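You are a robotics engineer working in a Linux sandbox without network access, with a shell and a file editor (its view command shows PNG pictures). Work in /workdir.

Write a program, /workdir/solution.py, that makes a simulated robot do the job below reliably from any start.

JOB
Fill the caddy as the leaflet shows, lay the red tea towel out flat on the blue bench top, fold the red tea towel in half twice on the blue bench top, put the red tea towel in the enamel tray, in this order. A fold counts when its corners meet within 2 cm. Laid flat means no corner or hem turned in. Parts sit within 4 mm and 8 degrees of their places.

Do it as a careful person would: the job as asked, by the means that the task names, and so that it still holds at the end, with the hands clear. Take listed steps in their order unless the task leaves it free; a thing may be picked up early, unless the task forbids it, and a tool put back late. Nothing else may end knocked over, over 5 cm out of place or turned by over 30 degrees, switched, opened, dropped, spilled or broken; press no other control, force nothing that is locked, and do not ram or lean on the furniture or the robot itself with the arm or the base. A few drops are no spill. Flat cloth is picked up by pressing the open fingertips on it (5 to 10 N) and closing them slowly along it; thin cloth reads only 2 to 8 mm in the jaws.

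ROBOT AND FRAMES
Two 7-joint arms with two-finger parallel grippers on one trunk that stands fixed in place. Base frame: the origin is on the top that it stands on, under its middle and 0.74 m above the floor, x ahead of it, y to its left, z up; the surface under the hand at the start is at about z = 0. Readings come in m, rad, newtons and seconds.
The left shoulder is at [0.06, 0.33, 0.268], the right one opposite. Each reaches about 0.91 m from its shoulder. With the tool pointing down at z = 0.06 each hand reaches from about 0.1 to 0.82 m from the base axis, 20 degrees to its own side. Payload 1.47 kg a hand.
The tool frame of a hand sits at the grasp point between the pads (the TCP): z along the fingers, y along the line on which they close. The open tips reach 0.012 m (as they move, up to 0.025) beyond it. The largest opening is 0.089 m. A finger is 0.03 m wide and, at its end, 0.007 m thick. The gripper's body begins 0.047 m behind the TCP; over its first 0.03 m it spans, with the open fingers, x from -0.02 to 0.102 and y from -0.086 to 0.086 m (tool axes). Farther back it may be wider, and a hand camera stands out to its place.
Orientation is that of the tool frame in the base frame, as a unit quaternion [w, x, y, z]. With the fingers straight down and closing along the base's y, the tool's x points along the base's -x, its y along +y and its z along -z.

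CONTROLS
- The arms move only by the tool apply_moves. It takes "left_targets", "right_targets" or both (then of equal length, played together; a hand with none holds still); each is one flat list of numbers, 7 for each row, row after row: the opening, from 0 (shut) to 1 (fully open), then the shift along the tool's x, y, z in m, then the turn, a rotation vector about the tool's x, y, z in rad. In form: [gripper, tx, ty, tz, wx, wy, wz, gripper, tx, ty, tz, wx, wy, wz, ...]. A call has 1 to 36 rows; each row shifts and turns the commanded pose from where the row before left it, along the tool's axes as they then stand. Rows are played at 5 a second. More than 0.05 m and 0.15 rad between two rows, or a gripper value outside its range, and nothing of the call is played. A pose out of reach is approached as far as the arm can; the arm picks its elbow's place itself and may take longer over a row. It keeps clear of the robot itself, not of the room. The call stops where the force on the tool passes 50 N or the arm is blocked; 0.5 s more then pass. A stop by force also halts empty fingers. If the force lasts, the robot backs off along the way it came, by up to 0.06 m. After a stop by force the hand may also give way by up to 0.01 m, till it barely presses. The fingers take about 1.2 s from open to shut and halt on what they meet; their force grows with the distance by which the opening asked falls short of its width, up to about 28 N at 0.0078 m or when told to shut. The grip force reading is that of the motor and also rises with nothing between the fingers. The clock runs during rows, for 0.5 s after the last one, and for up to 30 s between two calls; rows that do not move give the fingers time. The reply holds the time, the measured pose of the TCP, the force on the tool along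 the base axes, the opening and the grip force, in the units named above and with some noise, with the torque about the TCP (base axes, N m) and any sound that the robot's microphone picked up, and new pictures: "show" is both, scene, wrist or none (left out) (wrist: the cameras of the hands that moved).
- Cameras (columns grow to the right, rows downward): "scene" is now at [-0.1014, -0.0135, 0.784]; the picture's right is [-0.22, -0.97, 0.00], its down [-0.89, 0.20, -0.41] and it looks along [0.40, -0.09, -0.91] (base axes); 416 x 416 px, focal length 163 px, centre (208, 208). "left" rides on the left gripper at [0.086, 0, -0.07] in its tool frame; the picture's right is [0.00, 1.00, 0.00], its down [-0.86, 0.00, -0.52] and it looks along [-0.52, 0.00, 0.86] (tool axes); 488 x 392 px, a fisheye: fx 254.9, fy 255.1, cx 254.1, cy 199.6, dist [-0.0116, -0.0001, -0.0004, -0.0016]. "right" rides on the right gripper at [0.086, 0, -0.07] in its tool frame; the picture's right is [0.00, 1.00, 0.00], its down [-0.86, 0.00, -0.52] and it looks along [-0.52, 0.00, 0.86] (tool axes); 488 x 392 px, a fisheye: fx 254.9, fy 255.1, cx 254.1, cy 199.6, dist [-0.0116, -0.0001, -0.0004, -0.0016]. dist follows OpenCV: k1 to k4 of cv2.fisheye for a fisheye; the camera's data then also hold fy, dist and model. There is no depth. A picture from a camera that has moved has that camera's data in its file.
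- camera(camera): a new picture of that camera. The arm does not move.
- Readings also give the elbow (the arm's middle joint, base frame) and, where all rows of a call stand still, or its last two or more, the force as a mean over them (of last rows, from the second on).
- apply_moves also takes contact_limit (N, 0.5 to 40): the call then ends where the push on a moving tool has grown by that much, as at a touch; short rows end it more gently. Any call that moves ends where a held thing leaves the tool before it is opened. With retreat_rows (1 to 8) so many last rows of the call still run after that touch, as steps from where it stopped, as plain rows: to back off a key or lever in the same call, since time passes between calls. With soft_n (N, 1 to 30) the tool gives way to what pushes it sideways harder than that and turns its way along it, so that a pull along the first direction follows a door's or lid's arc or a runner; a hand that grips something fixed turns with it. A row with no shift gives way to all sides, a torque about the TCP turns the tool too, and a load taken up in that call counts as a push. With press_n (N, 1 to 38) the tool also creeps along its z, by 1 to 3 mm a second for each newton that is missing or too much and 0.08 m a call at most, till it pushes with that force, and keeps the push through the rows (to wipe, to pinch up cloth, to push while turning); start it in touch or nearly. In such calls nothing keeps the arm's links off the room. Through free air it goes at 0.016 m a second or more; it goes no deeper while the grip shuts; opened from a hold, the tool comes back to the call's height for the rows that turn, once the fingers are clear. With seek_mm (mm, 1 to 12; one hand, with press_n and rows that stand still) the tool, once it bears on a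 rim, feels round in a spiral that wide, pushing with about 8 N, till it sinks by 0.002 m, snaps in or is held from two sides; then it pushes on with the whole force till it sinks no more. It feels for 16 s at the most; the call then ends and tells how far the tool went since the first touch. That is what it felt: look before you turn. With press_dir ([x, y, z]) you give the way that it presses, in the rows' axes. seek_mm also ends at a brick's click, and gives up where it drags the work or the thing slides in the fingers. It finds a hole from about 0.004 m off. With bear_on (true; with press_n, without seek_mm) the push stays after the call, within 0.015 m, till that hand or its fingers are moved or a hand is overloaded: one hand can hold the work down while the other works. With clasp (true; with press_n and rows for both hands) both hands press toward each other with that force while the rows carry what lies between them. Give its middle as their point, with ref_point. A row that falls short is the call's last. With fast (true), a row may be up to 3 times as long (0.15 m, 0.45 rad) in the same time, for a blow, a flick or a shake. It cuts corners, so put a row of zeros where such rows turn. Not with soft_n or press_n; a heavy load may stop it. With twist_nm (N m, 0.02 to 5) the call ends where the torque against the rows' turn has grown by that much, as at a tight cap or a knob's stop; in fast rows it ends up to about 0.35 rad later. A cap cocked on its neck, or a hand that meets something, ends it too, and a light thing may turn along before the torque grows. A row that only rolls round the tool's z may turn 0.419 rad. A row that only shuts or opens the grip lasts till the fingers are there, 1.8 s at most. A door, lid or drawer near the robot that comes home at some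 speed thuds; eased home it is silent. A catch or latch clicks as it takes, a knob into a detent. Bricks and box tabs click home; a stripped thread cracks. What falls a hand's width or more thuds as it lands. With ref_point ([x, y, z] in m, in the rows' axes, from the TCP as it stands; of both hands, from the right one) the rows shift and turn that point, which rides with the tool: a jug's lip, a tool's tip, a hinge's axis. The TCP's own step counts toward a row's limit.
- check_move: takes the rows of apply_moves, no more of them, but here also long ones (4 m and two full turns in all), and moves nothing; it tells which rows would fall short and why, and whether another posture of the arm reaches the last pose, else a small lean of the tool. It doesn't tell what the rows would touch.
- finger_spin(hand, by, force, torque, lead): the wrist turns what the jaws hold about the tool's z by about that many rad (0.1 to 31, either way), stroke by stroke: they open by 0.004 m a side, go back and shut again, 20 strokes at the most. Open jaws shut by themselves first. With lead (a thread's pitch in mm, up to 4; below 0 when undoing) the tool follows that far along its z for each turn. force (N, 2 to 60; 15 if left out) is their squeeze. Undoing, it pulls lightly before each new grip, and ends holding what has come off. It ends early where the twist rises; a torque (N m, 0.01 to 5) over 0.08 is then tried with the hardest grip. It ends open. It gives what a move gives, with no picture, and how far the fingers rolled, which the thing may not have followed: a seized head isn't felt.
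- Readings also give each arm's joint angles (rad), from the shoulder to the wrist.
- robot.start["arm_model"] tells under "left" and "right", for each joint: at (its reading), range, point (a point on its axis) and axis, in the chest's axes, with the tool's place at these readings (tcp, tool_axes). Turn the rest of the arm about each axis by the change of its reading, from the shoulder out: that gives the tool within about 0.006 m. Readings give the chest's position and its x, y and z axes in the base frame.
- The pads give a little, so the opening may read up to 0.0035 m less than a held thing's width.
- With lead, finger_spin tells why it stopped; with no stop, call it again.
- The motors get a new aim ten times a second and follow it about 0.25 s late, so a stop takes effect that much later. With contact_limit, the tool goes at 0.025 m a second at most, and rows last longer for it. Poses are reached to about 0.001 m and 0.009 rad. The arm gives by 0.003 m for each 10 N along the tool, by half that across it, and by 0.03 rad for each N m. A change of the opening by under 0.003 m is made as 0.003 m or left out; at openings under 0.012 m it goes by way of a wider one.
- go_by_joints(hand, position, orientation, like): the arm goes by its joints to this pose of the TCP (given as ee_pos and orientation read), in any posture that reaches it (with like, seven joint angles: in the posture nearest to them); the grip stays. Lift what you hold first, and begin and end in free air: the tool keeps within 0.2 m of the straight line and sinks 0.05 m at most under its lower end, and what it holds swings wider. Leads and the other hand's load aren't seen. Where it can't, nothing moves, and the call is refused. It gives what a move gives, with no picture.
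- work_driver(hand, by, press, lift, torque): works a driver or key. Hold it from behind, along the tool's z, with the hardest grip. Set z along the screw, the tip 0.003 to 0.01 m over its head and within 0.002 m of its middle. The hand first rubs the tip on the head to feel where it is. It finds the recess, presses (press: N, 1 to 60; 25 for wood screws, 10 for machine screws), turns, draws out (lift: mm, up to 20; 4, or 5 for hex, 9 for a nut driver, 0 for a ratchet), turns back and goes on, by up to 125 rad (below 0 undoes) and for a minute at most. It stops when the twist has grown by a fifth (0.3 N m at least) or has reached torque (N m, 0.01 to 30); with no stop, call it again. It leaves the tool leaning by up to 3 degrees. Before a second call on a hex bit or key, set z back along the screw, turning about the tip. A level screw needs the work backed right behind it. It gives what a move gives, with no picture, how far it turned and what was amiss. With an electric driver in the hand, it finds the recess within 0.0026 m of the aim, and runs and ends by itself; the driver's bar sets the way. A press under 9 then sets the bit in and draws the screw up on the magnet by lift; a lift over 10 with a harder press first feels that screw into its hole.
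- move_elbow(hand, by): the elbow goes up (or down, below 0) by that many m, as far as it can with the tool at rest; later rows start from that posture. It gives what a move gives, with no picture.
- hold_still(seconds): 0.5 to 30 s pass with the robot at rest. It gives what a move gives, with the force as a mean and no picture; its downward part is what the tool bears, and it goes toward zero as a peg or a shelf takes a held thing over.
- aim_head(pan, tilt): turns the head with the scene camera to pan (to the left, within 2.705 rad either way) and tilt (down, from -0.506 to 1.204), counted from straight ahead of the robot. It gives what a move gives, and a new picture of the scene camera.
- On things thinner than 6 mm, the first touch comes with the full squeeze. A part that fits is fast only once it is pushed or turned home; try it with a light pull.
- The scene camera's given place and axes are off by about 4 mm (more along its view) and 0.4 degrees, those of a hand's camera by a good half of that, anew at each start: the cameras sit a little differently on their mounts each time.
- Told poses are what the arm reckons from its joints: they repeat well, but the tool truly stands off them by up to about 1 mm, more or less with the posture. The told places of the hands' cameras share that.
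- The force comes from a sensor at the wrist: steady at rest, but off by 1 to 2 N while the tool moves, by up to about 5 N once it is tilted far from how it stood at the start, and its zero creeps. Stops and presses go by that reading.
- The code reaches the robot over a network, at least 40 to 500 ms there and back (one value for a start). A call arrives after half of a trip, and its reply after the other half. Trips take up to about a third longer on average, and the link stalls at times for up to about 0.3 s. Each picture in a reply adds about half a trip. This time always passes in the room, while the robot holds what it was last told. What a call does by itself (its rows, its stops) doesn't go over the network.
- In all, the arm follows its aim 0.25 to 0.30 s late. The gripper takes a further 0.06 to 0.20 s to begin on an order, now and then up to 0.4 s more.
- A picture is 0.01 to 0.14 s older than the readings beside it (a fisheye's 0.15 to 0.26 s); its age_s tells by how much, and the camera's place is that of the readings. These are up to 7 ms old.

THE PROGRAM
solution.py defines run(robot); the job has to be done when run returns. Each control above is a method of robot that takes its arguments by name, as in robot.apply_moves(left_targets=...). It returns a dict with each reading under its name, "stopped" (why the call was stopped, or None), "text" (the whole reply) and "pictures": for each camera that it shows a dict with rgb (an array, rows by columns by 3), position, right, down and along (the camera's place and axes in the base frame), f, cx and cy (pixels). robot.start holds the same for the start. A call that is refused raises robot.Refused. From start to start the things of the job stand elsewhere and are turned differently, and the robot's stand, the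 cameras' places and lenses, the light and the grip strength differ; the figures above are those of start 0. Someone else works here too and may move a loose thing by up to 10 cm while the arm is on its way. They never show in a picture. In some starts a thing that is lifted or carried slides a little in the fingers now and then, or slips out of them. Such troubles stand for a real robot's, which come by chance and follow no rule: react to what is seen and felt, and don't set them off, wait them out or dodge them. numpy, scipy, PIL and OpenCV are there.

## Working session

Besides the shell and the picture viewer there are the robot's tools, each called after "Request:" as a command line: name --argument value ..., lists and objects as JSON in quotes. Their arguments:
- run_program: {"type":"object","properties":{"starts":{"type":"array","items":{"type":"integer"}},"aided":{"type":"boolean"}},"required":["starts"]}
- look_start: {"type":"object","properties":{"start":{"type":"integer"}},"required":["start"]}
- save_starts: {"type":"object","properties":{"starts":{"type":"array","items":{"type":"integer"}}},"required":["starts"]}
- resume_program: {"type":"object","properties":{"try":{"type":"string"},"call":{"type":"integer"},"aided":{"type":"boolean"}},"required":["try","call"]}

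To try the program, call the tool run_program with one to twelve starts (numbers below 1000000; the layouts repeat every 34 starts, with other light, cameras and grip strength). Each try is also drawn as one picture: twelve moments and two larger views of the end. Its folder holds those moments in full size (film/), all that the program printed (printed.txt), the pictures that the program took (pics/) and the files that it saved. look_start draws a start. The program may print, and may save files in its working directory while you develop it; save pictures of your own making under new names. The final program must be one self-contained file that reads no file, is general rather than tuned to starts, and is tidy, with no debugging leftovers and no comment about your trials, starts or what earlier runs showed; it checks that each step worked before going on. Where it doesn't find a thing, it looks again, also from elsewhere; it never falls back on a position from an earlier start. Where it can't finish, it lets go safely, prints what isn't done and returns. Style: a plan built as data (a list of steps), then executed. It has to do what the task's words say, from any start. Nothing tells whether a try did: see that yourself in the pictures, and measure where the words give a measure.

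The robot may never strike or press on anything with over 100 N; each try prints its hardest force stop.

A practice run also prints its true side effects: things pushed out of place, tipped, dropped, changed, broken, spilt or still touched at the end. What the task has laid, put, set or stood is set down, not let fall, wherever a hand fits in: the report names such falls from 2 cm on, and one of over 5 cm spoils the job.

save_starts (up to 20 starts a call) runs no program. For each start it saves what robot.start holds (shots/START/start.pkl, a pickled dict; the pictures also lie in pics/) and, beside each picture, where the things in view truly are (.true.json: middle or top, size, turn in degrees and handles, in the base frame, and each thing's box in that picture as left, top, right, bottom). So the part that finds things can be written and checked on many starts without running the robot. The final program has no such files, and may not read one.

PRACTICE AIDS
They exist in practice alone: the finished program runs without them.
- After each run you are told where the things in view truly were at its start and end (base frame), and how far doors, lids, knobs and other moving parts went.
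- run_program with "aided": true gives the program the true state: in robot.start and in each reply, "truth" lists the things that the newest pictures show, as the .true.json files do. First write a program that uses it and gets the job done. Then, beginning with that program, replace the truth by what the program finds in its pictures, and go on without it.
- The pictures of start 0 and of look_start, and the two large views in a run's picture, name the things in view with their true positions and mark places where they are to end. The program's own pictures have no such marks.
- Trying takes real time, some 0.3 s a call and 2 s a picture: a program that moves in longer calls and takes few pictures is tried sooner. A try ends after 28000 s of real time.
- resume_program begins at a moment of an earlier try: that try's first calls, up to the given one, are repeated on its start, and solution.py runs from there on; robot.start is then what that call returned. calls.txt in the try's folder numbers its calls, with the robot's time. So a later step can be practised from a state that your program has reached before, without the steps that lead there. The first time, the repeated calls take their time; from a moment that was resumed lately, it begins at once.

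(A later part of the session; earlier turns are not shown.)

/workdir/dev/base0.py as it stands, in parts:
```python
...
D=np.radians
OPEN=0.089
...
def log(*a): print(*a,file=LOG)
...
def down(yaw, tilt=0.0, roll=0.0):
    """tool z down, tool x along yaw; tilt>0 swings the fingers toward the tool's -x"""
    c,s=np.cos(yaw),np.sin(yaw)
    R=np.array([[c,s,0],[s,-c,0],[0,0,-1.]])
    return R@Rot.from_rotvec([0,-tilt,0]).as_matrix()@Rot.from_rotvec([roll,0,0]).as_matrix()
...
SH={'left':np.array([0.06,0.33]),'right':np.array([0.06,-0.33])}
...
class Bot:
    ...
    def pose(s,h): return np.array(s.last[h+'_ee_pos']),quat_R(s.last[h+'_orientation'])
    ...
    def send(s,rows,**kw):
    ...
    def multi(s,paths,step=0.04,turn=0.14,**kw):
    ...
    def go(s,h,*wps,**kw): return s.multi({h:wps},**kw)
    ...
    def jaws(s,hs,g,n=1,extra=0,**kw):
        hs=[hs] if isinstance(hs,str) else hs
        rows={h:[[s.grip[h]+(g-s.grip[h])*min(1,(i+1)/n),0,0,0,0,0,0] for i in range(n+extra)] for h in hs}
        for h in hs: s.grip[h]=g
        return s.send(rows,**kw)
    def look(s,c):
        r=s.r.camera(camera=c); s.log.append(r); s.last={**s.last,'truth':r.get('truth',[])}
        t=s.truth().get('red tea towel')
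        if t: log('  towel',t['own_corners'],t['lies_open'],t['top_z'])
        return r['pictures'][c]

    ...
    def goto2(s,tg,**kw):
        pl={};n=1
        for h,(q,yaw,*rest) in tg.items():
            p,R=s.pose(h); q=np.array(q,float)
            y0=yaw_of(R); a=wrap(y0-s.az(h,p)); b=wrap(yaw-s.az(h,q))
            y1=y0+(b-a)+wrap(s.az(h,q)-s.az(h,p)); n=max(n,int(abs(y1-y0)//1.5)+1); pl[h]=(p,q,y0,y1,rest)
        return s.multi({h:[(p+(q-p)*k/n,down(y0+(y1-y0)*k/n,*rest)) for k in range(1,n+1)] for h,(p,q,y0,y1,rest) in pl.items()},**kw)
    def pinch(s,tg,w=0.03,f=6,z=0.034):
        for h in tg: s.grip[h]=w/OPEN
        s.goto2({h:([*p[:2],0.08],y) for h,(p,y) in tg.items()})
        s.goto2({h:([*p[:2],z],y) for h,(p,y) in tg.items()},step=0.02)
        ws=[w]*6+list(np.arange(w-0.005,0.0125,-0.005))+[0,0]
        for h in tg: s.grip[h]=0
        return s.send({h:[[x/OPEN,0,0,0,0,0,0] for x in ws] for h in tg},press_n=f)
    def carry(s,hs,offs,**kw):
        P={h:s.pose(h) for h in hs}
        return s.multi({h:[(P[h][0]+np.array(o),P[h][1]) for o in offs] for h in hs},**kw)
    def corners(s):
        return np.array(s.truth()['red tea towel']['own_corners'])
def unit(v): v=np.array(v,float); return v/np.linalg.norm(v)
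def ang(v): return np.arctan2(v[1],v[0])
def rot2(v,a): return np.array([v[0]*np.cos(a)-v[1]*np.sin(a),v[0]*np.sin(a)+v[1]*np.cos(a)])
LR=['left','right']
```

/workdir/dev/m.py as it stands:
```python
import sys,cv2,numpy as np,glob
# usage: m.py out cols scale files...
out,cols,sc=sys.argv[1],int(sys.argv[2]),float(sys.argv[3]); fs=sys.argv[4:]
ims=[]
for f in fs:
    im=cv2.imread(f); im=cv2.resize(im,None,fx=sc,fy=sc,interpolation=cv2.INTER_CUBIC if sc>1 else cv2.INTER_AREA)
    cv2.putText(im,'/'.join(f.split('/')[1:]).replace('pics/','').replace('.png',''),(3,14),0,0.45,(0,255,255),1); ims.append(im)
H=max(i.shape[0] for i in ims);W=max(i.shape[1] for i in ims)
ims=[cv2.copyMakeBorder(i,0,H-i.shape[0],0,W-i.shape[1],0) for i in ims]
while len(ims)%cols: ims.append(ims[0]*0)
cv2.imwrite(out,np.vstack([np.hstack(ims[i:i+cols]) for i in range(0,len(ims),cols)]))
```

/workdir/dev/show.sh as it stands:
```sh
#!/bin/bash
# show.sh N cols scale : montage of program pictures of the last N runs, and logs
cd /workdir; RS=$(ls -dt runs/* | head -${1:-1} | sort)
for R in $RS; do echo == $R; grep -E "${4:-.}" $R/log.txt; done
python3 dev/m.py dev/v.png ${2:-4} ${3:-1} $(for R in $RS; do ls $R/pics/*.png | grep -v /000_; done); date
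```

View /workdir/dev/v.png

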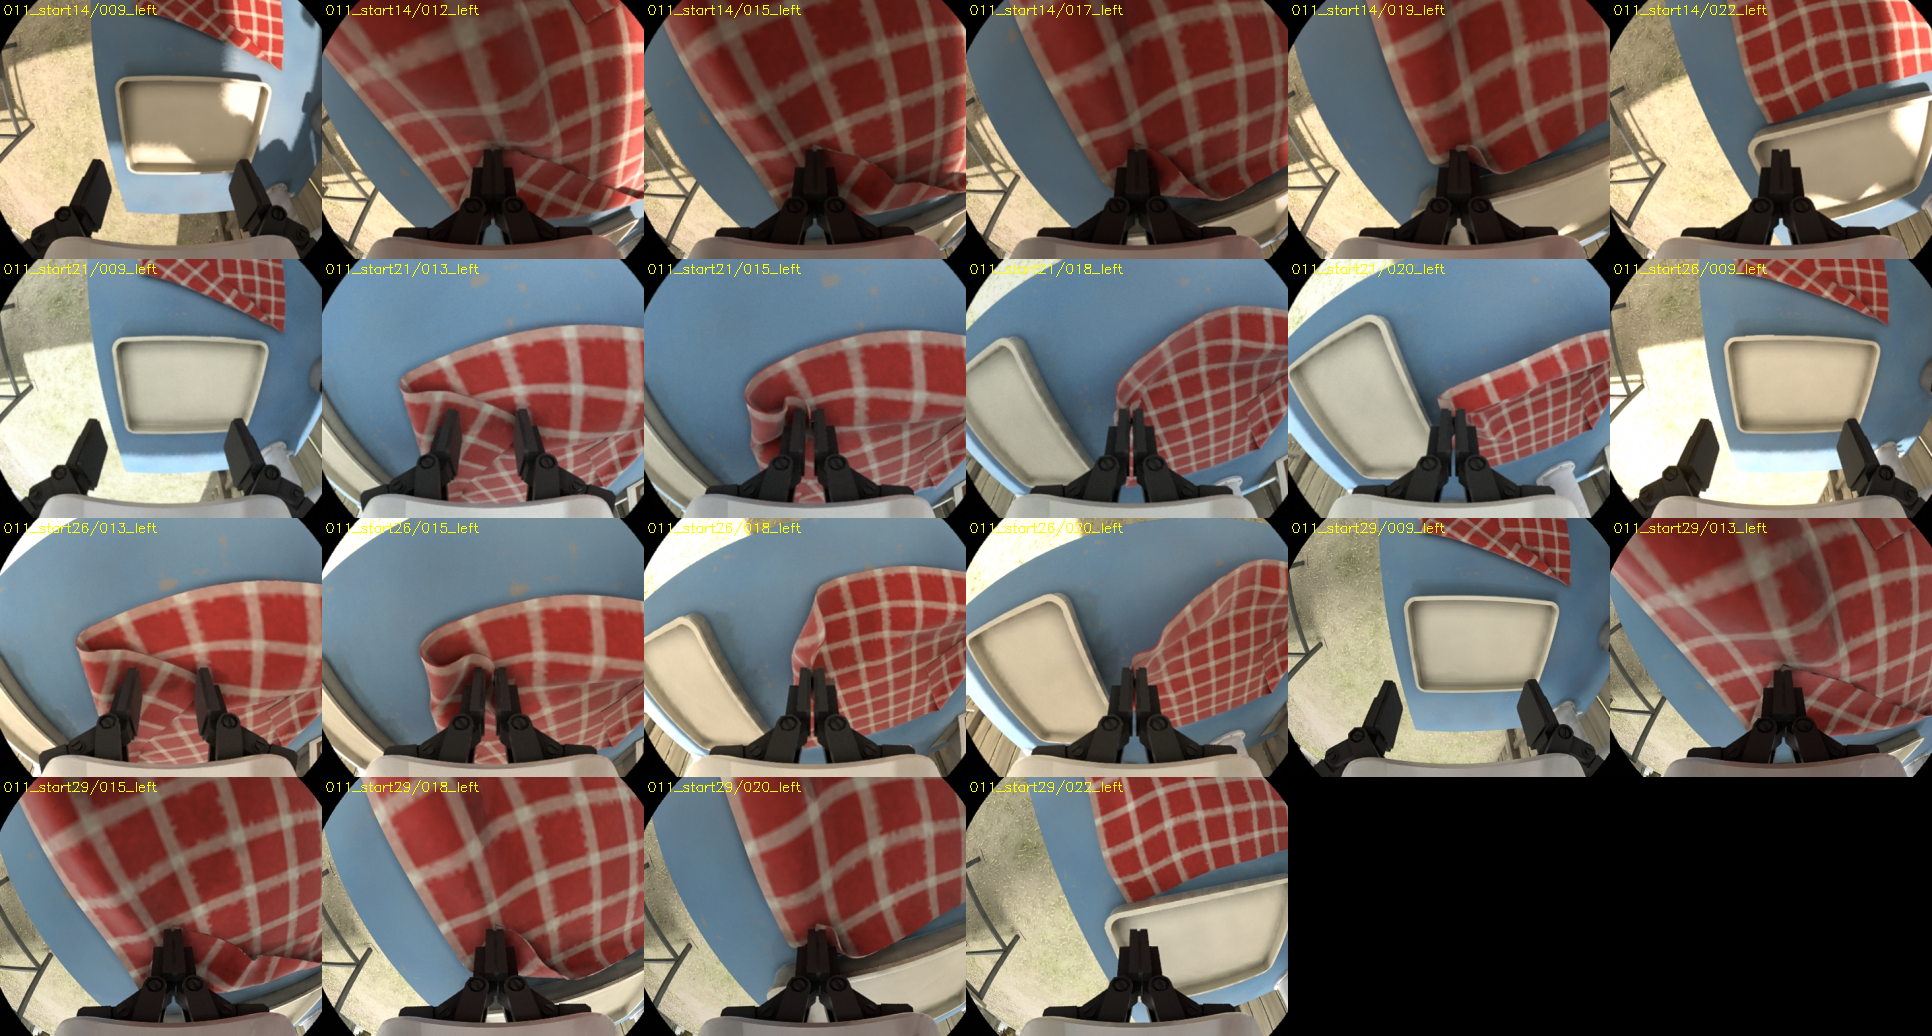

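```bash
cd /workdir; cat > dev/base1.py <<'E'
def slide(b,tg,f=4,step=0.012):
    """tg: hand->(list of xy, list of yaw)"""
    for h in tg: b.grip[h]=0
    b.goto2({h:([*P[0],0.08],Y[0]) for h,(P,Y) in tg.items()})
    b.goto2({h:([*P[0],0.032],Y[0]) for h,(P,Y) in tg.items()},step=0.025)
    rows={h:[[0]*7]*5 for h in tg}
    n=int(max(np.linalg.norm(P[1]-P[0]) for P,Y in tg.values())/step)+1
    for h,(P,Y) in tg.items():
        for k in range(n):
            R=down(Y[0]+(Y[1]-Y[0])*k/n)
            rows[h]=rows[h]+[[0,*(R.T@np.array([*(P[1]-P[0]),0])/n),0,0,-(Y[1]-Y[0])/n]]
    b.send(rows,press_n=f)
    b.carry(list(tg),[[0,0,0.1]])
def frame(c):
    u=rot2(unit(c[1]-c[3]),-np.arctan2(0.31,0.45)); v=rot2(u,np.pi/2)
    return (c[1]+c[3])/2,u,v
E
cat dev/base0.py dev/base1.py > solution.py; cat >> solution.py <<'E'
def run(robot):
    b=Bot(robot); t0=time.time()
    c=b.corners()[:,:2]; m,u,v=frame(c)
    p,R=b.pose('right')
    b.go('right',([p[0],p[1],0.38],R))
    b.goto2({'right':([0.4,-0.5,0.25],D(20)),'left':([0.4,0.1,0.2],D(-90))})
    f2=m-0.225*u+0.155*v; n=unit(f2-c[2])
    slide(b,{'right':([c[2]+0.018*n,f2-0.03*n],[ang(n)+np.pi]*2)})
    b.look('right')
    c=b.corners()[:,:2]; m,u,v=frame(c)
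    M=np.array([0.39,-0.31]);U=np.array([0,1.]);V=np.array([-1.,0]); da=ang(U)-ang(u)
    loc={'left':(0.13,0.105),'right':(-0.165,-0.105)}
    slide(b,{h:([m+a*u+e*v,M+a*U+e*V],[D(0),da]) for h,(a,e) in loc.items()},step=0.006)
    b.look('right')
    b.goto2({'right':([0.4,-0.5,0.2],D(20))})
    c=b.corners()[:,:2]; m,u,v=frame(c)
    f0=m+0.225*u-0.155*v; n=unit(f0-c[0])
    slide(b,{'left':([c[0]+0.018*n,f0-0.035*n],[ang(n)+np.pi]*2)})
    b.look('left')
    b.goto2({'right':([0.42,-0.31,0.25],D(0),D(-20)),'left':([0.4,0.1,0.2],D(-90))})
    b.look('right')
    print(time.time()-t0)
E
```

```text
(no output)
```

Request:
run_program --starts '[29]' --aided true

```text
start 29: the program ran to its end; ended at 42 s after 21 calls; force stops 0; side effects: red towel is still touched; picture: runs/012_start29/film.png
truly, at the start (base frame, m): sauce caddy middle [0.47, -0.767, 0.017], turned 97.0 degrees; tomato sauce bottle middle [0.312, -0.599, 0.065], turned 175.0 degrees; mustard bottle middle [0.34, -0.731, 0.065], turned 67.0 degrees; relish bottle middle [0.268, -0.766, 0.065], turned -162.0 degrees; salt pot middle [0.19, -0.567, 0.035], turned 131.0 degrees; pepper pot middle [0.412, -0.597, 0.035], turned -53.0 degrees; herb pot middle [0.237, -0.688, 0.035], turned -180.0 degrees; red tea towel middle [0.381, -0.293, 0.003], its own corners [[0.452, -0.25, 0.002], [0.188, -0.098, 0.004], [0.37, -0.319, 0.002], [0.569, -0.489, 0.004]], 72% lying open; blue bench top top [0.24, -0.3, 0.0], turned 90.0 degrees; towel tray top [0.395, 0.045, 0.004], turned 90.0 degrees; enamel tray middle [0.395, 0.045, 0.015], turned 90.0 degrees; leaflet middle [0.049, -0.667, 0.133], turned 92.0 degrees
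truly, at the end (base frame, m): sauce caddy middle [0.47, -0.767, 0.017], turned 97.0 degrees; tomato sauce bottle middle [0.312, -0.599, 0.065], turned 175.0 degrees; mustard bottle middle [0.34, -0.731, 0.065], turned 67.0 degrees; relish bottle middle [0.268, -0.766, 0.065], turned -162.0 degrees; salt pot middle [0.19, -0.567, 0.035], turned 131.0 degrees; pepper pot middle [0.412, -0.597, 0.035], turned -53.0 degrees; herb pot middle [0.237, -0.688, 0.035], turned -180.0 degrees; red tea towel middle [0.32, -0.434, 0.005], its own corners [[0.381, -0.385, 0.017], [0.114, -0.271, 0.001], [0.308, -0.471, 0.002], [0.531, -0.561, 0.001]], 68% lying open; blue bench top top [0.24, -0.3, 0.0], turned 90.0 degrees; towel tray top [0.395, 0.045, 0.004], turned 90.0 degrees; enamel tray middle [0.395, 0.045, 0.015], turned 90.0 degrees; leaflet middle [0.049, -0.667, 0.133], turned 92.0 degrees
110.35797262191772
```

```bash
cd /workdir; dev/show.sh 1 4 0.9
```

```text
== runs/012_start29
  right at [0.0679, -0.7297, 0.379] F [0.3, 0.1, 0.1] w 0.0888 0.1 t 0.8
  right at [0.4003, -0.5008, 0.2498] F [-0.1, -0.1, -0.1] w 0.0888 0.0 t 6.8
  left at [0.4, 0.1001, 0.1987] F [-0.1, -0.2, 0.0] w 0.0888 0.0 t 6.8
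  right at [0.3631, -0.3342, 0.0804] F [-0.2, -0.2, 0.2] w 0.0 22.8 t 8.9
  right at [0.3626, -0.3357, 0.0316] F [0.0, 0.0, 0.3] w 0.0 22.6 t 9.9
  right at [0.2769, -0.5147, 0.0268] F [0.6, 1.2, 3.6] w 0.0 22.1 t 14.9
  right at [0.2758, -0.5149, 0.1247] F [0.0, -0.2, 0.1] w 0.0 22.5 t 16.1
  towel [[0.366, -0.412, 0.024], [0.115, -0.266, 0.002], [0.285, -0.492, 0.003], [0.489, -0.607, 0.004]] 0.63 0.042
  >> left hand out of reach, approached as far as the arm can: row 12 (row 12: the arm would meet the other arm; short by 0.021 m and 0.07 rad)
  left at [0.213, -0.2544, 0.1021] F [0.1, 0.0, -0.2] w 0.0 17.8 t 20.2
  right at [0.4187, -0.5647, 0.086] F [0.1, -0.1, -0.1] w 0.0 22.8 t 20.2
  >> right hand out of reach, approached as far as the arm can: row 3 (row 3: the arm would meet the other arm; short by 0.007 m and 0.017 rad)
  left at [0.1878, -0.3017, 0.0602] F [0.0, 0.3, 0.2] w 0.0 18.1 t 21.3
  right at [0.43, -0.5695, 0.0608] F [0.0, -0.1, 0.2] w 0.0 23.5 t 21.3
  left at [0.3194, -0.1619, 0.024] F [-0.7, -1.6, 2.9] w 0.0 18.2 t 29.9
  right at [0.4743, -0.4666, 0.0258] F [-0.4, -0.9, 3.3] w 0.0 22.8 t 29.9
  left at [0.3193, -0.1622, 0.1238] F [-0.1, -0.1, 0.2] w 0.0 18.1 t 31.2
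  right at [0.4739, -0.4666, 0.1242] F [0.1, -0.2, 0.1] w 0.0 22.6 t 31.2
  towel [[0.381, -0.385, 0.017], [0.114, -0.271, 0.001], [0.308, -0.471, 0.002], [0.531, -0.561, 0.001]] 0.68 0.032
  right at [0.3998, -0.5009, 0.1997] F [0.2, -0.1, 0.0] w 0.0 22.5 t 32.9
  >> left hand out of reach, approached as far as the arm can: row 8 (row 8: the arm is stretched; short by 0.004 m and 0.017 rad)
  left at [0.3676, -0.3218, 0.0889] F [0.2, -0.2, 0.1] w 0.0 18.1 t 35.5
  >> left hand out of reach, approached as far as the arm can: row 1 (row 1: the arm is stretched; short by 0.024 m and 0.087 rad)
  left at [0.3674, -0.3228, 0.0878] F [0.2, -0.1, -0.1] w 0.0 17.9 t 36.3
  >> left hand out of reach, approached as far as the arm can: row 7 (row 7: joint 4 at its end (1 is at the shoulder); short by 0.005 m and 0.0 rad)
  left at [0.3635, -0.3061, 0.0733] F [0.0, -0.1, 0.1] w 0.0 18.0 t 38.2
  left at [0.3618, -0.306, 0.1722] F [0.2, 0.1, 0.3] w 0.0 17.5 t 40.2
  towel [[0.381, -0.385, 0.017], [0.114, -0.271, 0.001], [0.308, -0.471, 0.002], [0.531, -0.561, 0.001]] 0.68 0.032
  >> left hand out of reach, approached as far as the arm can: row 1 (row 1: joint 4 at its end (1 is at the shoulder); short by 0.019 m and 0.017 rad)
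  right at [0.4014, -0.4836, 0.2041] F [0.0, 0.0, -0.2] w 0.0 23.0 t 41.9
  left at [0.3657, -0.2866, 0.1741] F [0.3, 0.4, -0.1] w 0.0 18.0 t 41.9
  towel [[0.381, -0.385, 0.017], [0.114, -0.271, 0.001], [0.308, -0.471, 0.002], [0.531, -0.561, 0.001]] 0.68 0.032
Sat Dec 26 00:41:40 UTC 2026
```

View /workdir/dev/v.png

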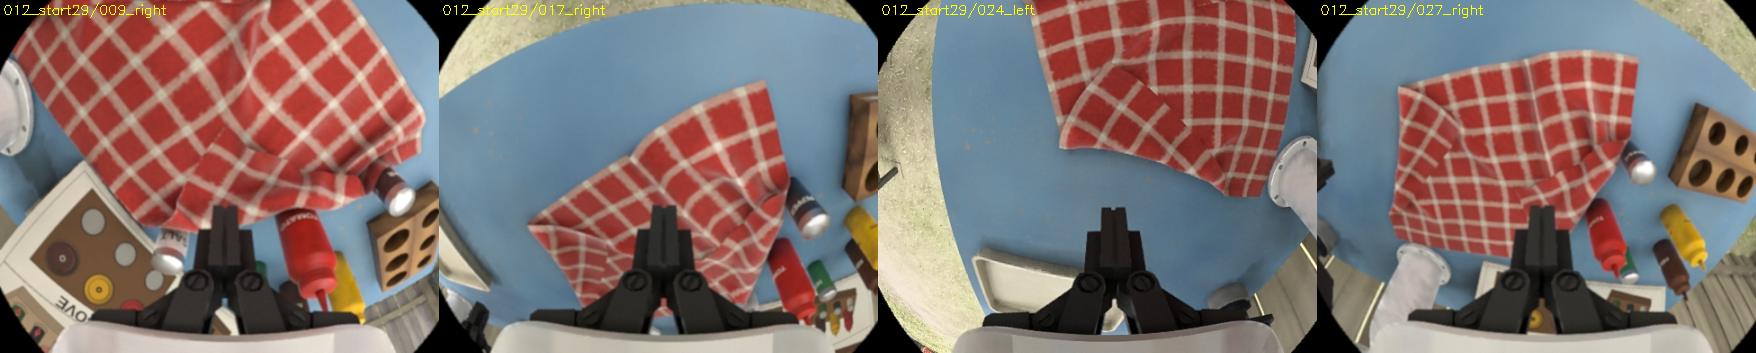

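```bash
cd /workdir; cat dev/base0.py dev/base1.py > solution.py; cat >> solution.py <<'E'
def longrows(b,h,wps):
    p,R=b.pose(h); out=[]
    for q,Q in wps:
        q=np.array(q,float); out+=[1.0,*(R.T@(q-p)),*Rot.from_matrix(R.T@Q).as_rotvec()]; p,R=q,Q
    return [float(x) for x in out]
def run(robot):
    b=Bot(robot); t0=time.time()
    p,R=b.pose('right')
    b.go('right',([p[0],p[1],0.38],R))
    b.goto2({'right':([0.38,-0.55,0.25],D(-35)),'left':([0.4,0.25,0.25],D(-60))})
    first=True
    for az in [-70,-40,0]:
      for r in [0.13,0.16,0.19,0.22,0.25,0.28]:
        line=[]
        for (dy,tilt) in [(0,0),(90,0),(150,0),(0,15),(0,30),(0,45)]:
            q=SH['right']+r*np.array([np.cos(D(az)),np.sin(D(az))]); Q=down(D(az+dy),D(tilt))
            qq=SH['right']+0.33*np.array([np.cos(D(az)),np.sin(D(az))])
            rr=robot.check_move(right_targets=longrows(b,'right',[([*qq,0.22],Q),([*q,0.2],Q),([*q,0.09],Q),([*q,0.026],Q)]))
            if first or (r==0.19 and az==-70 and dy==0 and tilt==0): log({k:v for k,v in rr.items() if k!='truth'}); first=False
            line.append(rr['text'])
        b.log.append((az,r,line))
    pickle.dump(b.log,open('log.pkl','wb'))
    print(time.time()-t0)
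E
```

```text
(no output)
```

Request:
run_program --starts '[29]'

```text
start 29: the program ran to its end; ended at 11 s after 110 calls; force stops 0; side effects: none; picture: runs/013_start29/film.png
truly, at the start (base frame, m): sauce caddy middle [0.47, -0.767, 0.017], turned 97.0 degrees; tomato sauce bottle middle [0.312, -0.599, 0.065], turned 175.0 degrees; mustard bottle middle [0.34, -0.731, 0.065], turned 67.0 degrees; relish bottle middle [0.268, -0.766, 0.065], turned -162.0 degrees; salt pot middle [0.19, -0.567, 0.035], turned 131.0 degrees; pepper pot middle [0.412, -0.597, 0.035], turned -53.0 degrees; herb pot middle [0.237, -0.688, 0.035], turned -180.0 degrees; red tea towel middle [0.381, -0.293, 0.003], its own corners [[0.452, -0.25, 0.002], [0.188, -0.098, 0.004], [0.37, -0.319, 0.002], [0.569, -0.489, 0.004]], 72% lying open; blue bench top top [0.24, -0.3, 0.0], turned 90.0 degrees; towel tray top [0.395, 0.045, 0.004], turned 90.0 degrees; enamel tray middle [0.395, 0.045, 0.015], turned 90.0 degrees; leaflet middle [0.049, -0.667, 0.133], turned 92.0 degrees
truly, at the end (base frame, m): sauce caddy middle [0.47, -0.767, 0.017], turned 97.0 degrees; tomato sauce bottle middle [0.312, -0.599, 0.065], turned 175.0 degrees; mustard bottle middle [0.34, -0.731, 0.065], turned 67.0 degrees; relish bottle middle [0.268, -0.766, 0.065], turned -162.0 degrees; salt pot middle [0.19, -0.567, 0.035], turned 131.0 degrees; pepper pot middle [0.412, -0.597, 0.035], turned -53.0 degrees; herb pot middle [0.237, -0.688, 0.035], turned -180.0 degrees; red tea towel middle [0.381, -0.293, 0.003], its own corners [[0.452, -0.25, 0.002], [0.188, -0.098, 0.004], [0.37, -0.319, 0.002], [0.569, -0.489, 0.004]], 72% lying open; blue bench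 top top [0.24, -0.3, 0.0], turned 90.0 degrees; towel tray top [0.395, 0.045, 0.004], turned 90.0 degrees; enamel tray middle [0.395, 0.045, 0.015], turned 90.0 degrees; leaflet middle [0.049, -0.667, 0.133], turned 92.0 degrees
52.24827861785889
```

```bash
cd /workdir; R=$(ls -dt runs/* | head -1); tail -2 $R/log.txt; tail -3 $R/calls.txt; python3 - <<E
import pickle,re
for az,r,l in pickle.load(open('$R/log.pkl','rb')):
    o=[]
    for t in l:
        m=re.search(r'row (\d): ([^;]*);',t)
        o.append((m.group(1)+':'+m.group(2)[-22:]+('*' if 'another posture' in t and 'no other' not in t else '')) if m else 'ok')
    print(az,r,o)
E
```

```text
{'stopped': None, 'text': 'right hand would fall short: row 3, 4 (row 3: joint 2, 4 at its end (1 is at the shoulder); short by 0.022 m and 0.0 rad; another posture of the arm reaches the last pose)', 'right hand would fall short': 'row 3, 4 (row 3: joint 2, 4 at its end (1 is at the shoulder); short by 0.022 m and 0.0 rad; another posture of the arm reaches the last pose)', 'pictures': {}}
{'stopped': None, 'text': 'every row is in reach', 'every row is in reach': '', 'pictures': {}}
108 11.1 s check_move
109 11.1 s check_move
110 11.2 s check_move
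-70 0.13 ['3:(1 is at the shoulder)*', "2: meet the robot's body", "2: meet the robot's body", 'ok', 'ok', 'ok']
-70 0.16 ['4:(1 is at the shoulder)*', '4:(1 is at the shoulder)*', '4:(1 is at the shoulder)*', 'ok', 'ok', 'ok']
-70 0.19 ['ok', 'ok', 'ok', 'ok', 'ok', 'ok']
-70 0.22 ['ok', 'ok', 'ok', 'ok', 'ok', 'ok']
-70 0.25 ['ok', 'ok', 'ok', 'ok', 'ok', 'ok']
-70 0.28 ['ok', 'ok', 'ok', 'ok', 'ok', 'ok']
-40 0.13 ['3:(1 is at the shoulder)*', "2: meet the robot's body", "2: meet the robot's body", 'ok', 'ok', 'ok']
-40 0.16 ['4:(1 is at the shoulder)*', '4:(1 is at the shoulder)', '4:(1 is at the shoulder)', 'ok', 'ok', 'ok']
-40 0.19 ['ok', 'ok', 'ok', 'ok', 'ok', 'ok']
-40 0.22 ['ok', 'ok', 'ok', 'ok', 'ok', 'ok']
-40 0.25 ['ok', 'ok', 'ok', 'ok', 'ok', 'ok']
-40 0.28 ['ok', 'ok', 'ok', 'ok', 'ok', 'ok']
0 0.13 ["3: meet the robot's body*", "2: meet the robot's body", "2: meet the robot's body", 'ok', 'ok', 'ok']
0 0.16 ['4:(1 is at the shoulder)*', "3: meet the robot's body", "2: meet the robot's body", 'ok', 'ok', 'ok']
0 0.19 ['ok', 'ok', "2: meet the robot's body*", 'ok', 'ok', 'ok']
0 0.22 ['ok', 'ok', "3: meet the robot's body*", 'ok', 'ok', 'ok']
0 0.25 ['ok', 'ok', "4: meet the robot's body*", 'ok', 'ok', 'ok']
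0 0.28 ['ok', 'ok', "4: meet the robot's body*", 'ok', 'ok', 'ok']
```

```bash
cd /workdir; cat >> dev/base1.py <<'E'
def pin(b,h,p,yaw,f=8):
    b.grip[h]=0
    b.goto2({h:([*p,0.09],yaw)}); b.goto2({h:([*p,0.032],yaw)},step=0.025)
    b.send({h:[[0]*7]*5},press_n=f,bear_on=True)
def overview(b,m):
    b.goto2({'left':([0.4,0.12,0.2],D(-30))})
    b.goto2({'right':([m[0]+0.02,m[1],0.22],D(0),D(-20))})
    b.look('right')
def flatten(b,M):
    c=b.corners()[:,:2]; m,u,v=frame(c)
    U=np.array([0,1.]);V=np.array([-1.,0]); da=ang(U)-ang(u)
    loc={'left':(0.11,0.105),'right':(-0.165,-0.105)}
    slide(b,{h:([m+a*u+e*v,M+a*U+e*V],[D(-20),D(-20)+da]) for h,(a,e) in loc.items()},step=0.006)
    b.look('right')
    c=b.corners()[:,:2]; m,u,v=frame(c)
    f2=m-0.225*u+0.155*v; n=unit(f2-c[2])
    pin(b,'left',c[2]-0.16*n,D(-25))
    slide(b,{'right':([c[2]+0.015*n,f2-0.025*n],[ang(n)+np.pi/2]*2)})
    b.look('right')
    b.carry(['left'],[[0,0,0.08]])
    c=b.corners()[:,:2]
    f0=m+0.225*u-0.155*v; n=unit(f0-c[0])
    pin(b,'right',c[0]-0.17*n,D(-20))
    slide(b,{'left':([c[0]+0.015*n,f0-0.03*n],[ang(n)-np.pi/2]*2)})
    b.carry(['right'],[[0,0,0.08]])
    overview(b,M)
E
cat dev/base0.py dev/base1.py > solution.py; cat >> solution.py <<'E'
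def run(robot):
    b=Bot(robot); t0=time.time()
    p,R=b.pose('right')
    b.go('right',([p[0],p[1],0.38],R))
    b.goto2({'right':([0.4,-0.5,0.25],D(0)),'left':([0.35,0.0,0.2],D(-40))})
    flatten(b,np.array([0.37,-0.305]))
    print(time.time()-t0)
E
```

```text
(no output)
```

Request:
run_program --starts '[29]' --aided true

```text
start 29: the program ran to its end; ended at 48 s after 27 calls; force stops 0; side effects: none; picture: runs/014_start29/film.png
truly, at the start (base frame, m): sauce caddy middle [0.47, -0.767, 0.017], turned 97.0 degrees; tomato sauce bottle middle [0.312, -0.599, 0.065], turned 175.0 degrees; mustard bottle middle [0.34, -0.731, 0.065], turned 67.0 degrees; relish bottle middle [0.268, -0.766, 0.065], turned -162.0 degrees; salt pot middle [0.19, -0.567, 0.035], turned 131.0 degrees; pepper pot middle [0.412, -0.597, 0.035], turned -53.0 degrees; herb pot middle [0.237, -0.688, 0.035], turned -180.0 degrees; red tea towel middle [0.381, -0.293, 0.003], its own corners [[0.452, -0.25, 0.002], [0.188, -0.098, 0.004], [0.37, -0.319, 0.002], [0.569, -0.489, 0.004]], 72% lying open; blue bench top top [0.24, -0.3, 0.0], turned 90.0 degrees; towel tray top [0.395, 0.045, 0.004], turned 90.0 degrees; enamel tray middle [0.395, 0.045, 0.015], turned 90.0 degrees; leaflet middle [0.049, -0.667, 0.133], turned 92.0 degrees
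truly, at the end (base frame, m): sauce caddy middle [0.47, -0.767, 0.017], turned 97.0 degrees; tomato sauce bottle middle [0.312, -0.599, 0.065], turned 175.0 degrees; mustard bottle middle [0.34, -0.731, 0.065], turned 67.0 degrees; relish bottle middle [0.268, -0.766, 0.065], turned -162.0 degrees; salt pot middle [0.19, -0.567, 0.035], turned 131.0 degrees; pepper pot middle [0.412, -0.597, 0.035], turned -53.0 degrees; herb pot middle [0.237, -0.688, 0.035], turned -180.0 degrees; red tea towel middle [0.369, -0.309, 0.001], its own corners [[0.528, -0.072, 0.003], [0.221, -0.1, 0.001], [0.209, -0.532, 0.001], [0.52, -0.511, 0.001]], 92% lying open; blue bench top top [0.24, -0.3, 0.0], turned 90.0 degrees; towel tray top [0.395, 0.045, 0.004], turned 90.0 degrees; enamel tray middle [0.395, 0.045, 0.015], turned 90.0 degrees
84.88431310653687
```

```bash
cd /workdir; dev/show.sh 1 3 1 'towel|>>|, 0\.02[0-9]*\] F'; tail -2 $(ls -dt runs/* | head -1)/calls.txt
```

```text
== runs/014_start29
  left at [0.2653, -0.196, 0.0254] F [-0.9, -0.6, 3.5] w 0.0 22.5 t 12.6
  right at [0.4772, -0.4691, 0.0257] F [1.0, 1.2, 5.4] w 0.0 22.5 t 12.6
  towel [[0.451, -0.271, 0.002], [0.213, -0.083, 0.004], [0.362, -0.328, 0.002], [0.528, -0.529, 0.003]] 0.72 0.024
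  left at [0.455, -0.1981, 0.0259] F [-1.3, 1.6, 8.6] w 0.0 22.7 t 18.4
  right at [0.2336, -0.5119, 0.0267] F [2.7, 4.0, 5.7] w 0.0 22.6 t 26.1
  towel [[0.458, -0.274, 0.002], [0.214, -0.12, 0.002], [0.208, -0.538, 0.005], [0.513, -0.523, 0.001]] 0.79 0.026
  right at [0.4071, -0.4378, 0.0255] F [-2.6, 1.1, 10.1] w 0.0 23.1 t 34.5
  left at [0.5126, -0.1095, 0.0268] F [-0.4, -2.4, 4.6] w 0.0 22.9 t 41.0
  towel [[0.528, -0.072, 0.003], [0.221, -0.1, 0.001], [0.209, -0.532, 0.001], [0.52, -0.511, 0.001]] 0.92 0.011
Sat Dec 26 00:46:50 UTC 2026
26 47.6 s apply_moves
27 47.7 s camera
```

View /workdir/dev/v.png

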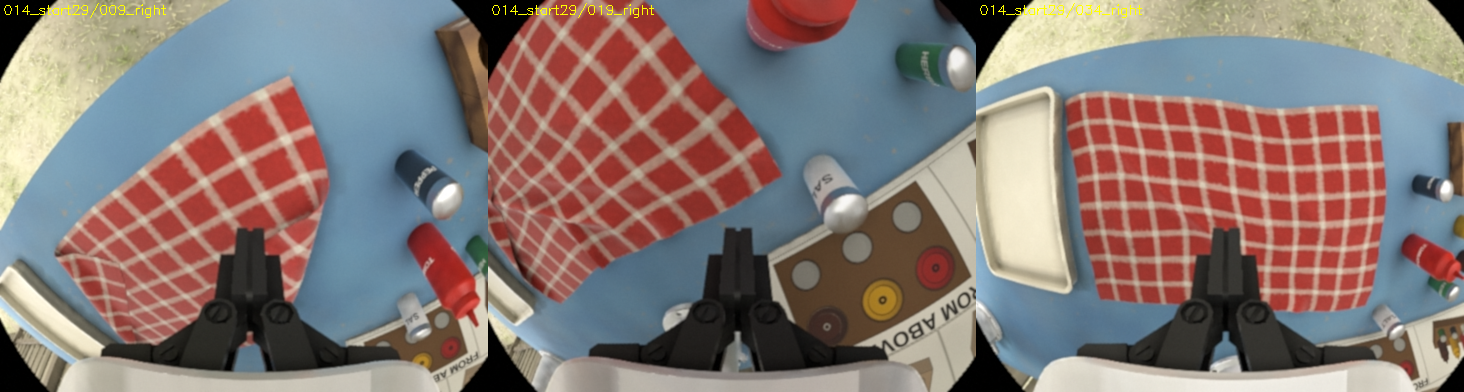

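```bash
cd /workdir; cat >> dev/base1.py <<'E'
def square(b,M):
    U=np.array([0,1.]);V=np.array([-1.,0])
    S=np.array([[1,-1],[1,1],[-1,1],[-1,-1]])
    tgt=np.array([M+0.225*s[0]*U+0.155*s[1]*V for s in S]); ins=np.array([-0.03*(s[0]*U+s[1]*V) for s in S])
    for i,j in[(1,3),(0,2)]:
        c=b.corners()[:,:2]
        slide(b,{h:([c[k]+ins[k],tgt[k]+ins[k]],[D(-25)]*2) for h,k in(('left',i),('right',j))},step=0.006)
        b.look('right')
    overview(b,M)
def fold1(b,w=0.034,g=0.027,f=9,roll=0):
    c=b.corners()[:,:2]
    u=unit(c[0]+c[1]-c[2]-c[3]); v=rot2(u,np.pi/2)
    G={'left':c[1]-0.022*u-g*v,'right':c[2]+0.022*u-g*v}
    hem=g+w/2
    E={'left':c[0]-0.022*u+hem*v,'right':c[3]+0.022*u+hem*v}
    Y={'left':ang(-u),'right':ang(u)}
    b.goto2({h:([*G[h],0.15],Y[h]) for h in LR})
    b.pinch({h:(G[h],Y[h]) for h in LR},w=w,f=f)
    b.carry(LR,[[0.005,0,0.02]])
    b.look('right')
    s=0.155-g-w/2
    P=[(0.45,0.025+0.85*s),(0.6,0.025+0.8*s),(0.9,0.05),(1,0.032)]
    b.multi({h:[([*(G[h]+(E[h]-G[h])*t),z],down(Y[h])) for t,z in P] for h in LR},step=0.02)
    b.look('right')
    b.jaws(LR,0.045/OPEN,extra=1)
    b.look('right')
    b.carry(LR,[[0.0,0,0.08]],step=0.02)
    b.look('right')
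    overview(b,c.mean(0)+[0.05,0])
E
cat dev/base0.py dev/base1.py > solution.py; cat >> solution.py <<'E'
def run(robot):
    b=Bot(robot); t0=time.time(); b.look('right')
    square(b,np.array([0.37,-0.305]))
    fold1(b)
    print(time.time()-t0)
E
```

```text
(no output)
```

Request:
resume_program --try "runs/014_start29" --call 26 --aided true

```text
start 29: the program ran to its end; ended at 100 s after 29 calls; force stops 0; side effects: pressed on fence south with the arm or base; picture: runs/015_start29/film.png
truly, at the start (base frame, m): sauce caddy middle [0.47, -0.767, 0.017], turned 97.0 degrees; tomato sauce bottle middle [0.312, -0.599, 0.065], turned 175.0 degrees; mustard bottle middle [0.34, -0.731, 0.065], turned 67.0 degrees; relish bottle middle [0.268, -0.766, 0.065], turned -162.0 degrees; salt pot middle [0.19, -0.567, 0.035], turned 131.0 degrees; pepper pot middle [0.412, -0.597, 0.035], turned -53.0 degrees; herb pot middle [0.237, -0.688, 0.035], turned -180.0 degrees; red tea towel middle [0.381, -0.293, 0.003], its own corners [[0.452, -0.25, 0.002], [0.188, -0.098, 0.004], [0.37, -0.319, 0.002], [0.569, -0.489, 0.004]], 72% lying open; blue bench top top [0.24, -0.3, 0.0], turned 90.0 degrees; towel tray top [0.395, 0.045, 0.004], turned 90.0 degrees; enamel tray middle [0.395, 0.045, 0.015], turned 90.0 degrees; leaflet middle [0.049, -0.667, 0.133], turned 92.0 degrees
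truly, at the end (base frame, m): sauce caddy middle [0.47, -0.767, 0.017], turned 97.0 degrees; tomato sauce bottle middle [0.312, -0.599, 0.065], turned 175.0 degrees; mustard bottle middle [0.34, -0.731, 0.065], turned 67.0 degrees; relish bottle middle [0.268, -0.766, 0.065], turned -162.0 degrees; salt pot middle [0.19, -0.567, 0.035], turned 131.0 degrees; pepper pot middle [0.412, -0.597, 0.035], turned -53.0 degrees; herb pot middle [0.237, -0.688, 0.035], turned -180.0 degrees; red tea towel middle [0.451, -0.301, 0.004], its own corners [[0.555, -0.081, 0.001], [0.459, -0.08, 0.004], [0.465, -0.524, 0.016], [0.511, -0.524, 0.001]], 49% lying open; blue bench top top [0.24, -0.3, 0.0], turned 90.0 degrees; towel tray top [0.395, 0.045, 0.004], turned 90.0 degrees; enamel tray middle [0.395, 0.045, 0.015], turned 90.0 degrees
81.42295455932617
```

```bash
cd /workdir; dev/show.sh 1 5 0.8 'towel|>>|, 0\.0[23][0-9]*\] F'; tail -2 $(ls -dt runs/* | head -1)/calls.txt
```

```text
== runs/015_start29
  towel [[0.528, -0.072, 0.003], [0.221, -0.1, 0.001], [0.209, -0.532, 0.001], [0.52, -0.511, 0.001]] 0.92 0.011
  left at [0.2511, -0.1304, 0.0318] F [-0.1, -0.1, 0.2] w 0.0 23.1 t 51.7
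  right at [0.4907, -0.4809, 0.0323] F [0.0, -0.1, 0.0] w 0.0 22.3 t 51.7
  left at [0.2453, -0.112, 0.0258] F [0.5, -0.6, 2.7] w 0.0 22.5 t 54.1
  right at [0.4954, -0.4987, 0.0257] F [-0.2, 1.6, 4.2] w 0.0 22.9 t 54.1
  towel [[0.529, -0.073, 0.002], [0.218, -0.081, 0.001], [0.209, -0.533, 0.001], [0.523, -0.529, 0.001]] 0.98 0.005
  left at [0.5002, -0.1021, 0.031] F [0.2, 0.2, 0.2] w 0.0 22.7 t 60.7
  right at [0.2389, -0.5025, 0.0323] F [-0.2, 0.0, 0.0] w 0.0 22.8 t 60.7
  left at [0.4977, -0.109, 0.0256] F [0.8, 0.3, 3.2] w 0.0 22.6 t 62.6
  right at [0.2451, -0.4998, 0.0258] F [-0.9, -0.4, 2.9] w 0.0 22.3 t 62.6
  towel [[0.529, -0.076, 0.001], [0.219, -0.081, 0.001], [0.212, -0.533, 0.001], [0.523, -0.529, 0.001]] 0.97 0.006
  towel [[0.529, -0.076, 0.001], [0.219, -0.081, 0.001], [0.212, -0.533, 0.001], [0.523, -0.529, 0.001]] 0.97 0.006
  >> the right forearm leant on something, up to 87 N
  >> hardest press of base, trunk or arm so far: 86 N
  >> stops so far: 1
  >> stopped in row 13 (right hand): the arm was blocked (forearm on something outside); the commanded pose is now the measured one
  >> hardest press of base, trunk or arm so far: 86 N
  >> stops so far: 1
  >> hardest press of base, trunk or arm so far: 86 N
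  >> stops so far: 1
  left at [0.246, -0.103, 0.0335] F [-0.2, 0.2, 0.5] w 0.034 0.0 t 76.1
  right at [0.2391, -0.5122, 0.0336] F [-0.1, 0.1, 0.0] w 0.034 0.0 t 76.1
  >> hardest press of base, trunk or arm so far: 86 N
  >> stops so far: 1
  left at [0.2465, -0.1055, 0.0262] F [-0.3, 0.4, 7.5] w 0.0037 4.4 t 85.1
  right at [0.2403, -0.5125, 0.0261] F [-4.2, 5.2, 25.2] w 0.0033 4.0 t 85.1
  >> hardest press of base, trunk or arm so far: 86 N
  >> stops so far: 1
  towel [[0.522, -0.072, 0.001], [0.237, -0.086, 0.005], [0.236, -0.532, 0.004], [0.51, -0.529, 0.001]] 0.92 0.031
  >> hardest press of base, trunk or arm so far: 86 N
  >> stops so far: 1
  left at [0.4856, -0.0974, 0.0318] F [-0.3, -1.0, 0.8] w 0.003 2.8 t 90.6
  right at [0.4787, -0.5071, 0.0314] F [0.0, 1.3, 0.0] w 0.003 3.1 t 90.6
  towel [[0.552, -0.078, 0.001], [0.469, -0.081, 0.005], [0.463, -0.528, 0.004], [0.512, -0.525, 0.001]] 0.48 0.021
  >> hardest press of base, trunk or arm so far: 86 N
  >> stops so far: 1
  left at [0.4858, -0.0973, 0.0318] F [0.3, 0.1, 0.3] w 0.0444 0.1 t 92.5
  right at [0.4786, -0.5074, 0.0314] F [-0.1, 0.2, -0.1] w 0.0451 0.1 t 92.5
  towel [[0.555, -0.081, 0.001], [0.459, -0.08, 0.004], [0.465, -0.524, 0.016], [0.511, -0.524, 0.001]] 0.49 0.018
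  >> hardest press of base, trunk or arm so far: 86 N
  >> stops so far: 1
  towel [[0.555, -0.081, 0.001], [0.459, -0.08, 0.004], [0.465, -0.524, 0.016], [0.511, -0.524, 0.001]] 0.49 0.018
  >> hardest press of base, trunk or arm so far: 86 N
  >> stops so far: 1
  >> hardest press of base, trunk or arm so far: 86 N
  >> stops so far: 1
  towel [[0.555, -0.081, 0.001], [0.459, -0.08, 0.004], [0.465, -0.524, 0.016], [0.511, -0.524, 0.001]] 0.49 0.018
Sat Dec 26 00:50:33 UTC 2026
54 99.9 s apply_moves
55 99.9 s camera
```

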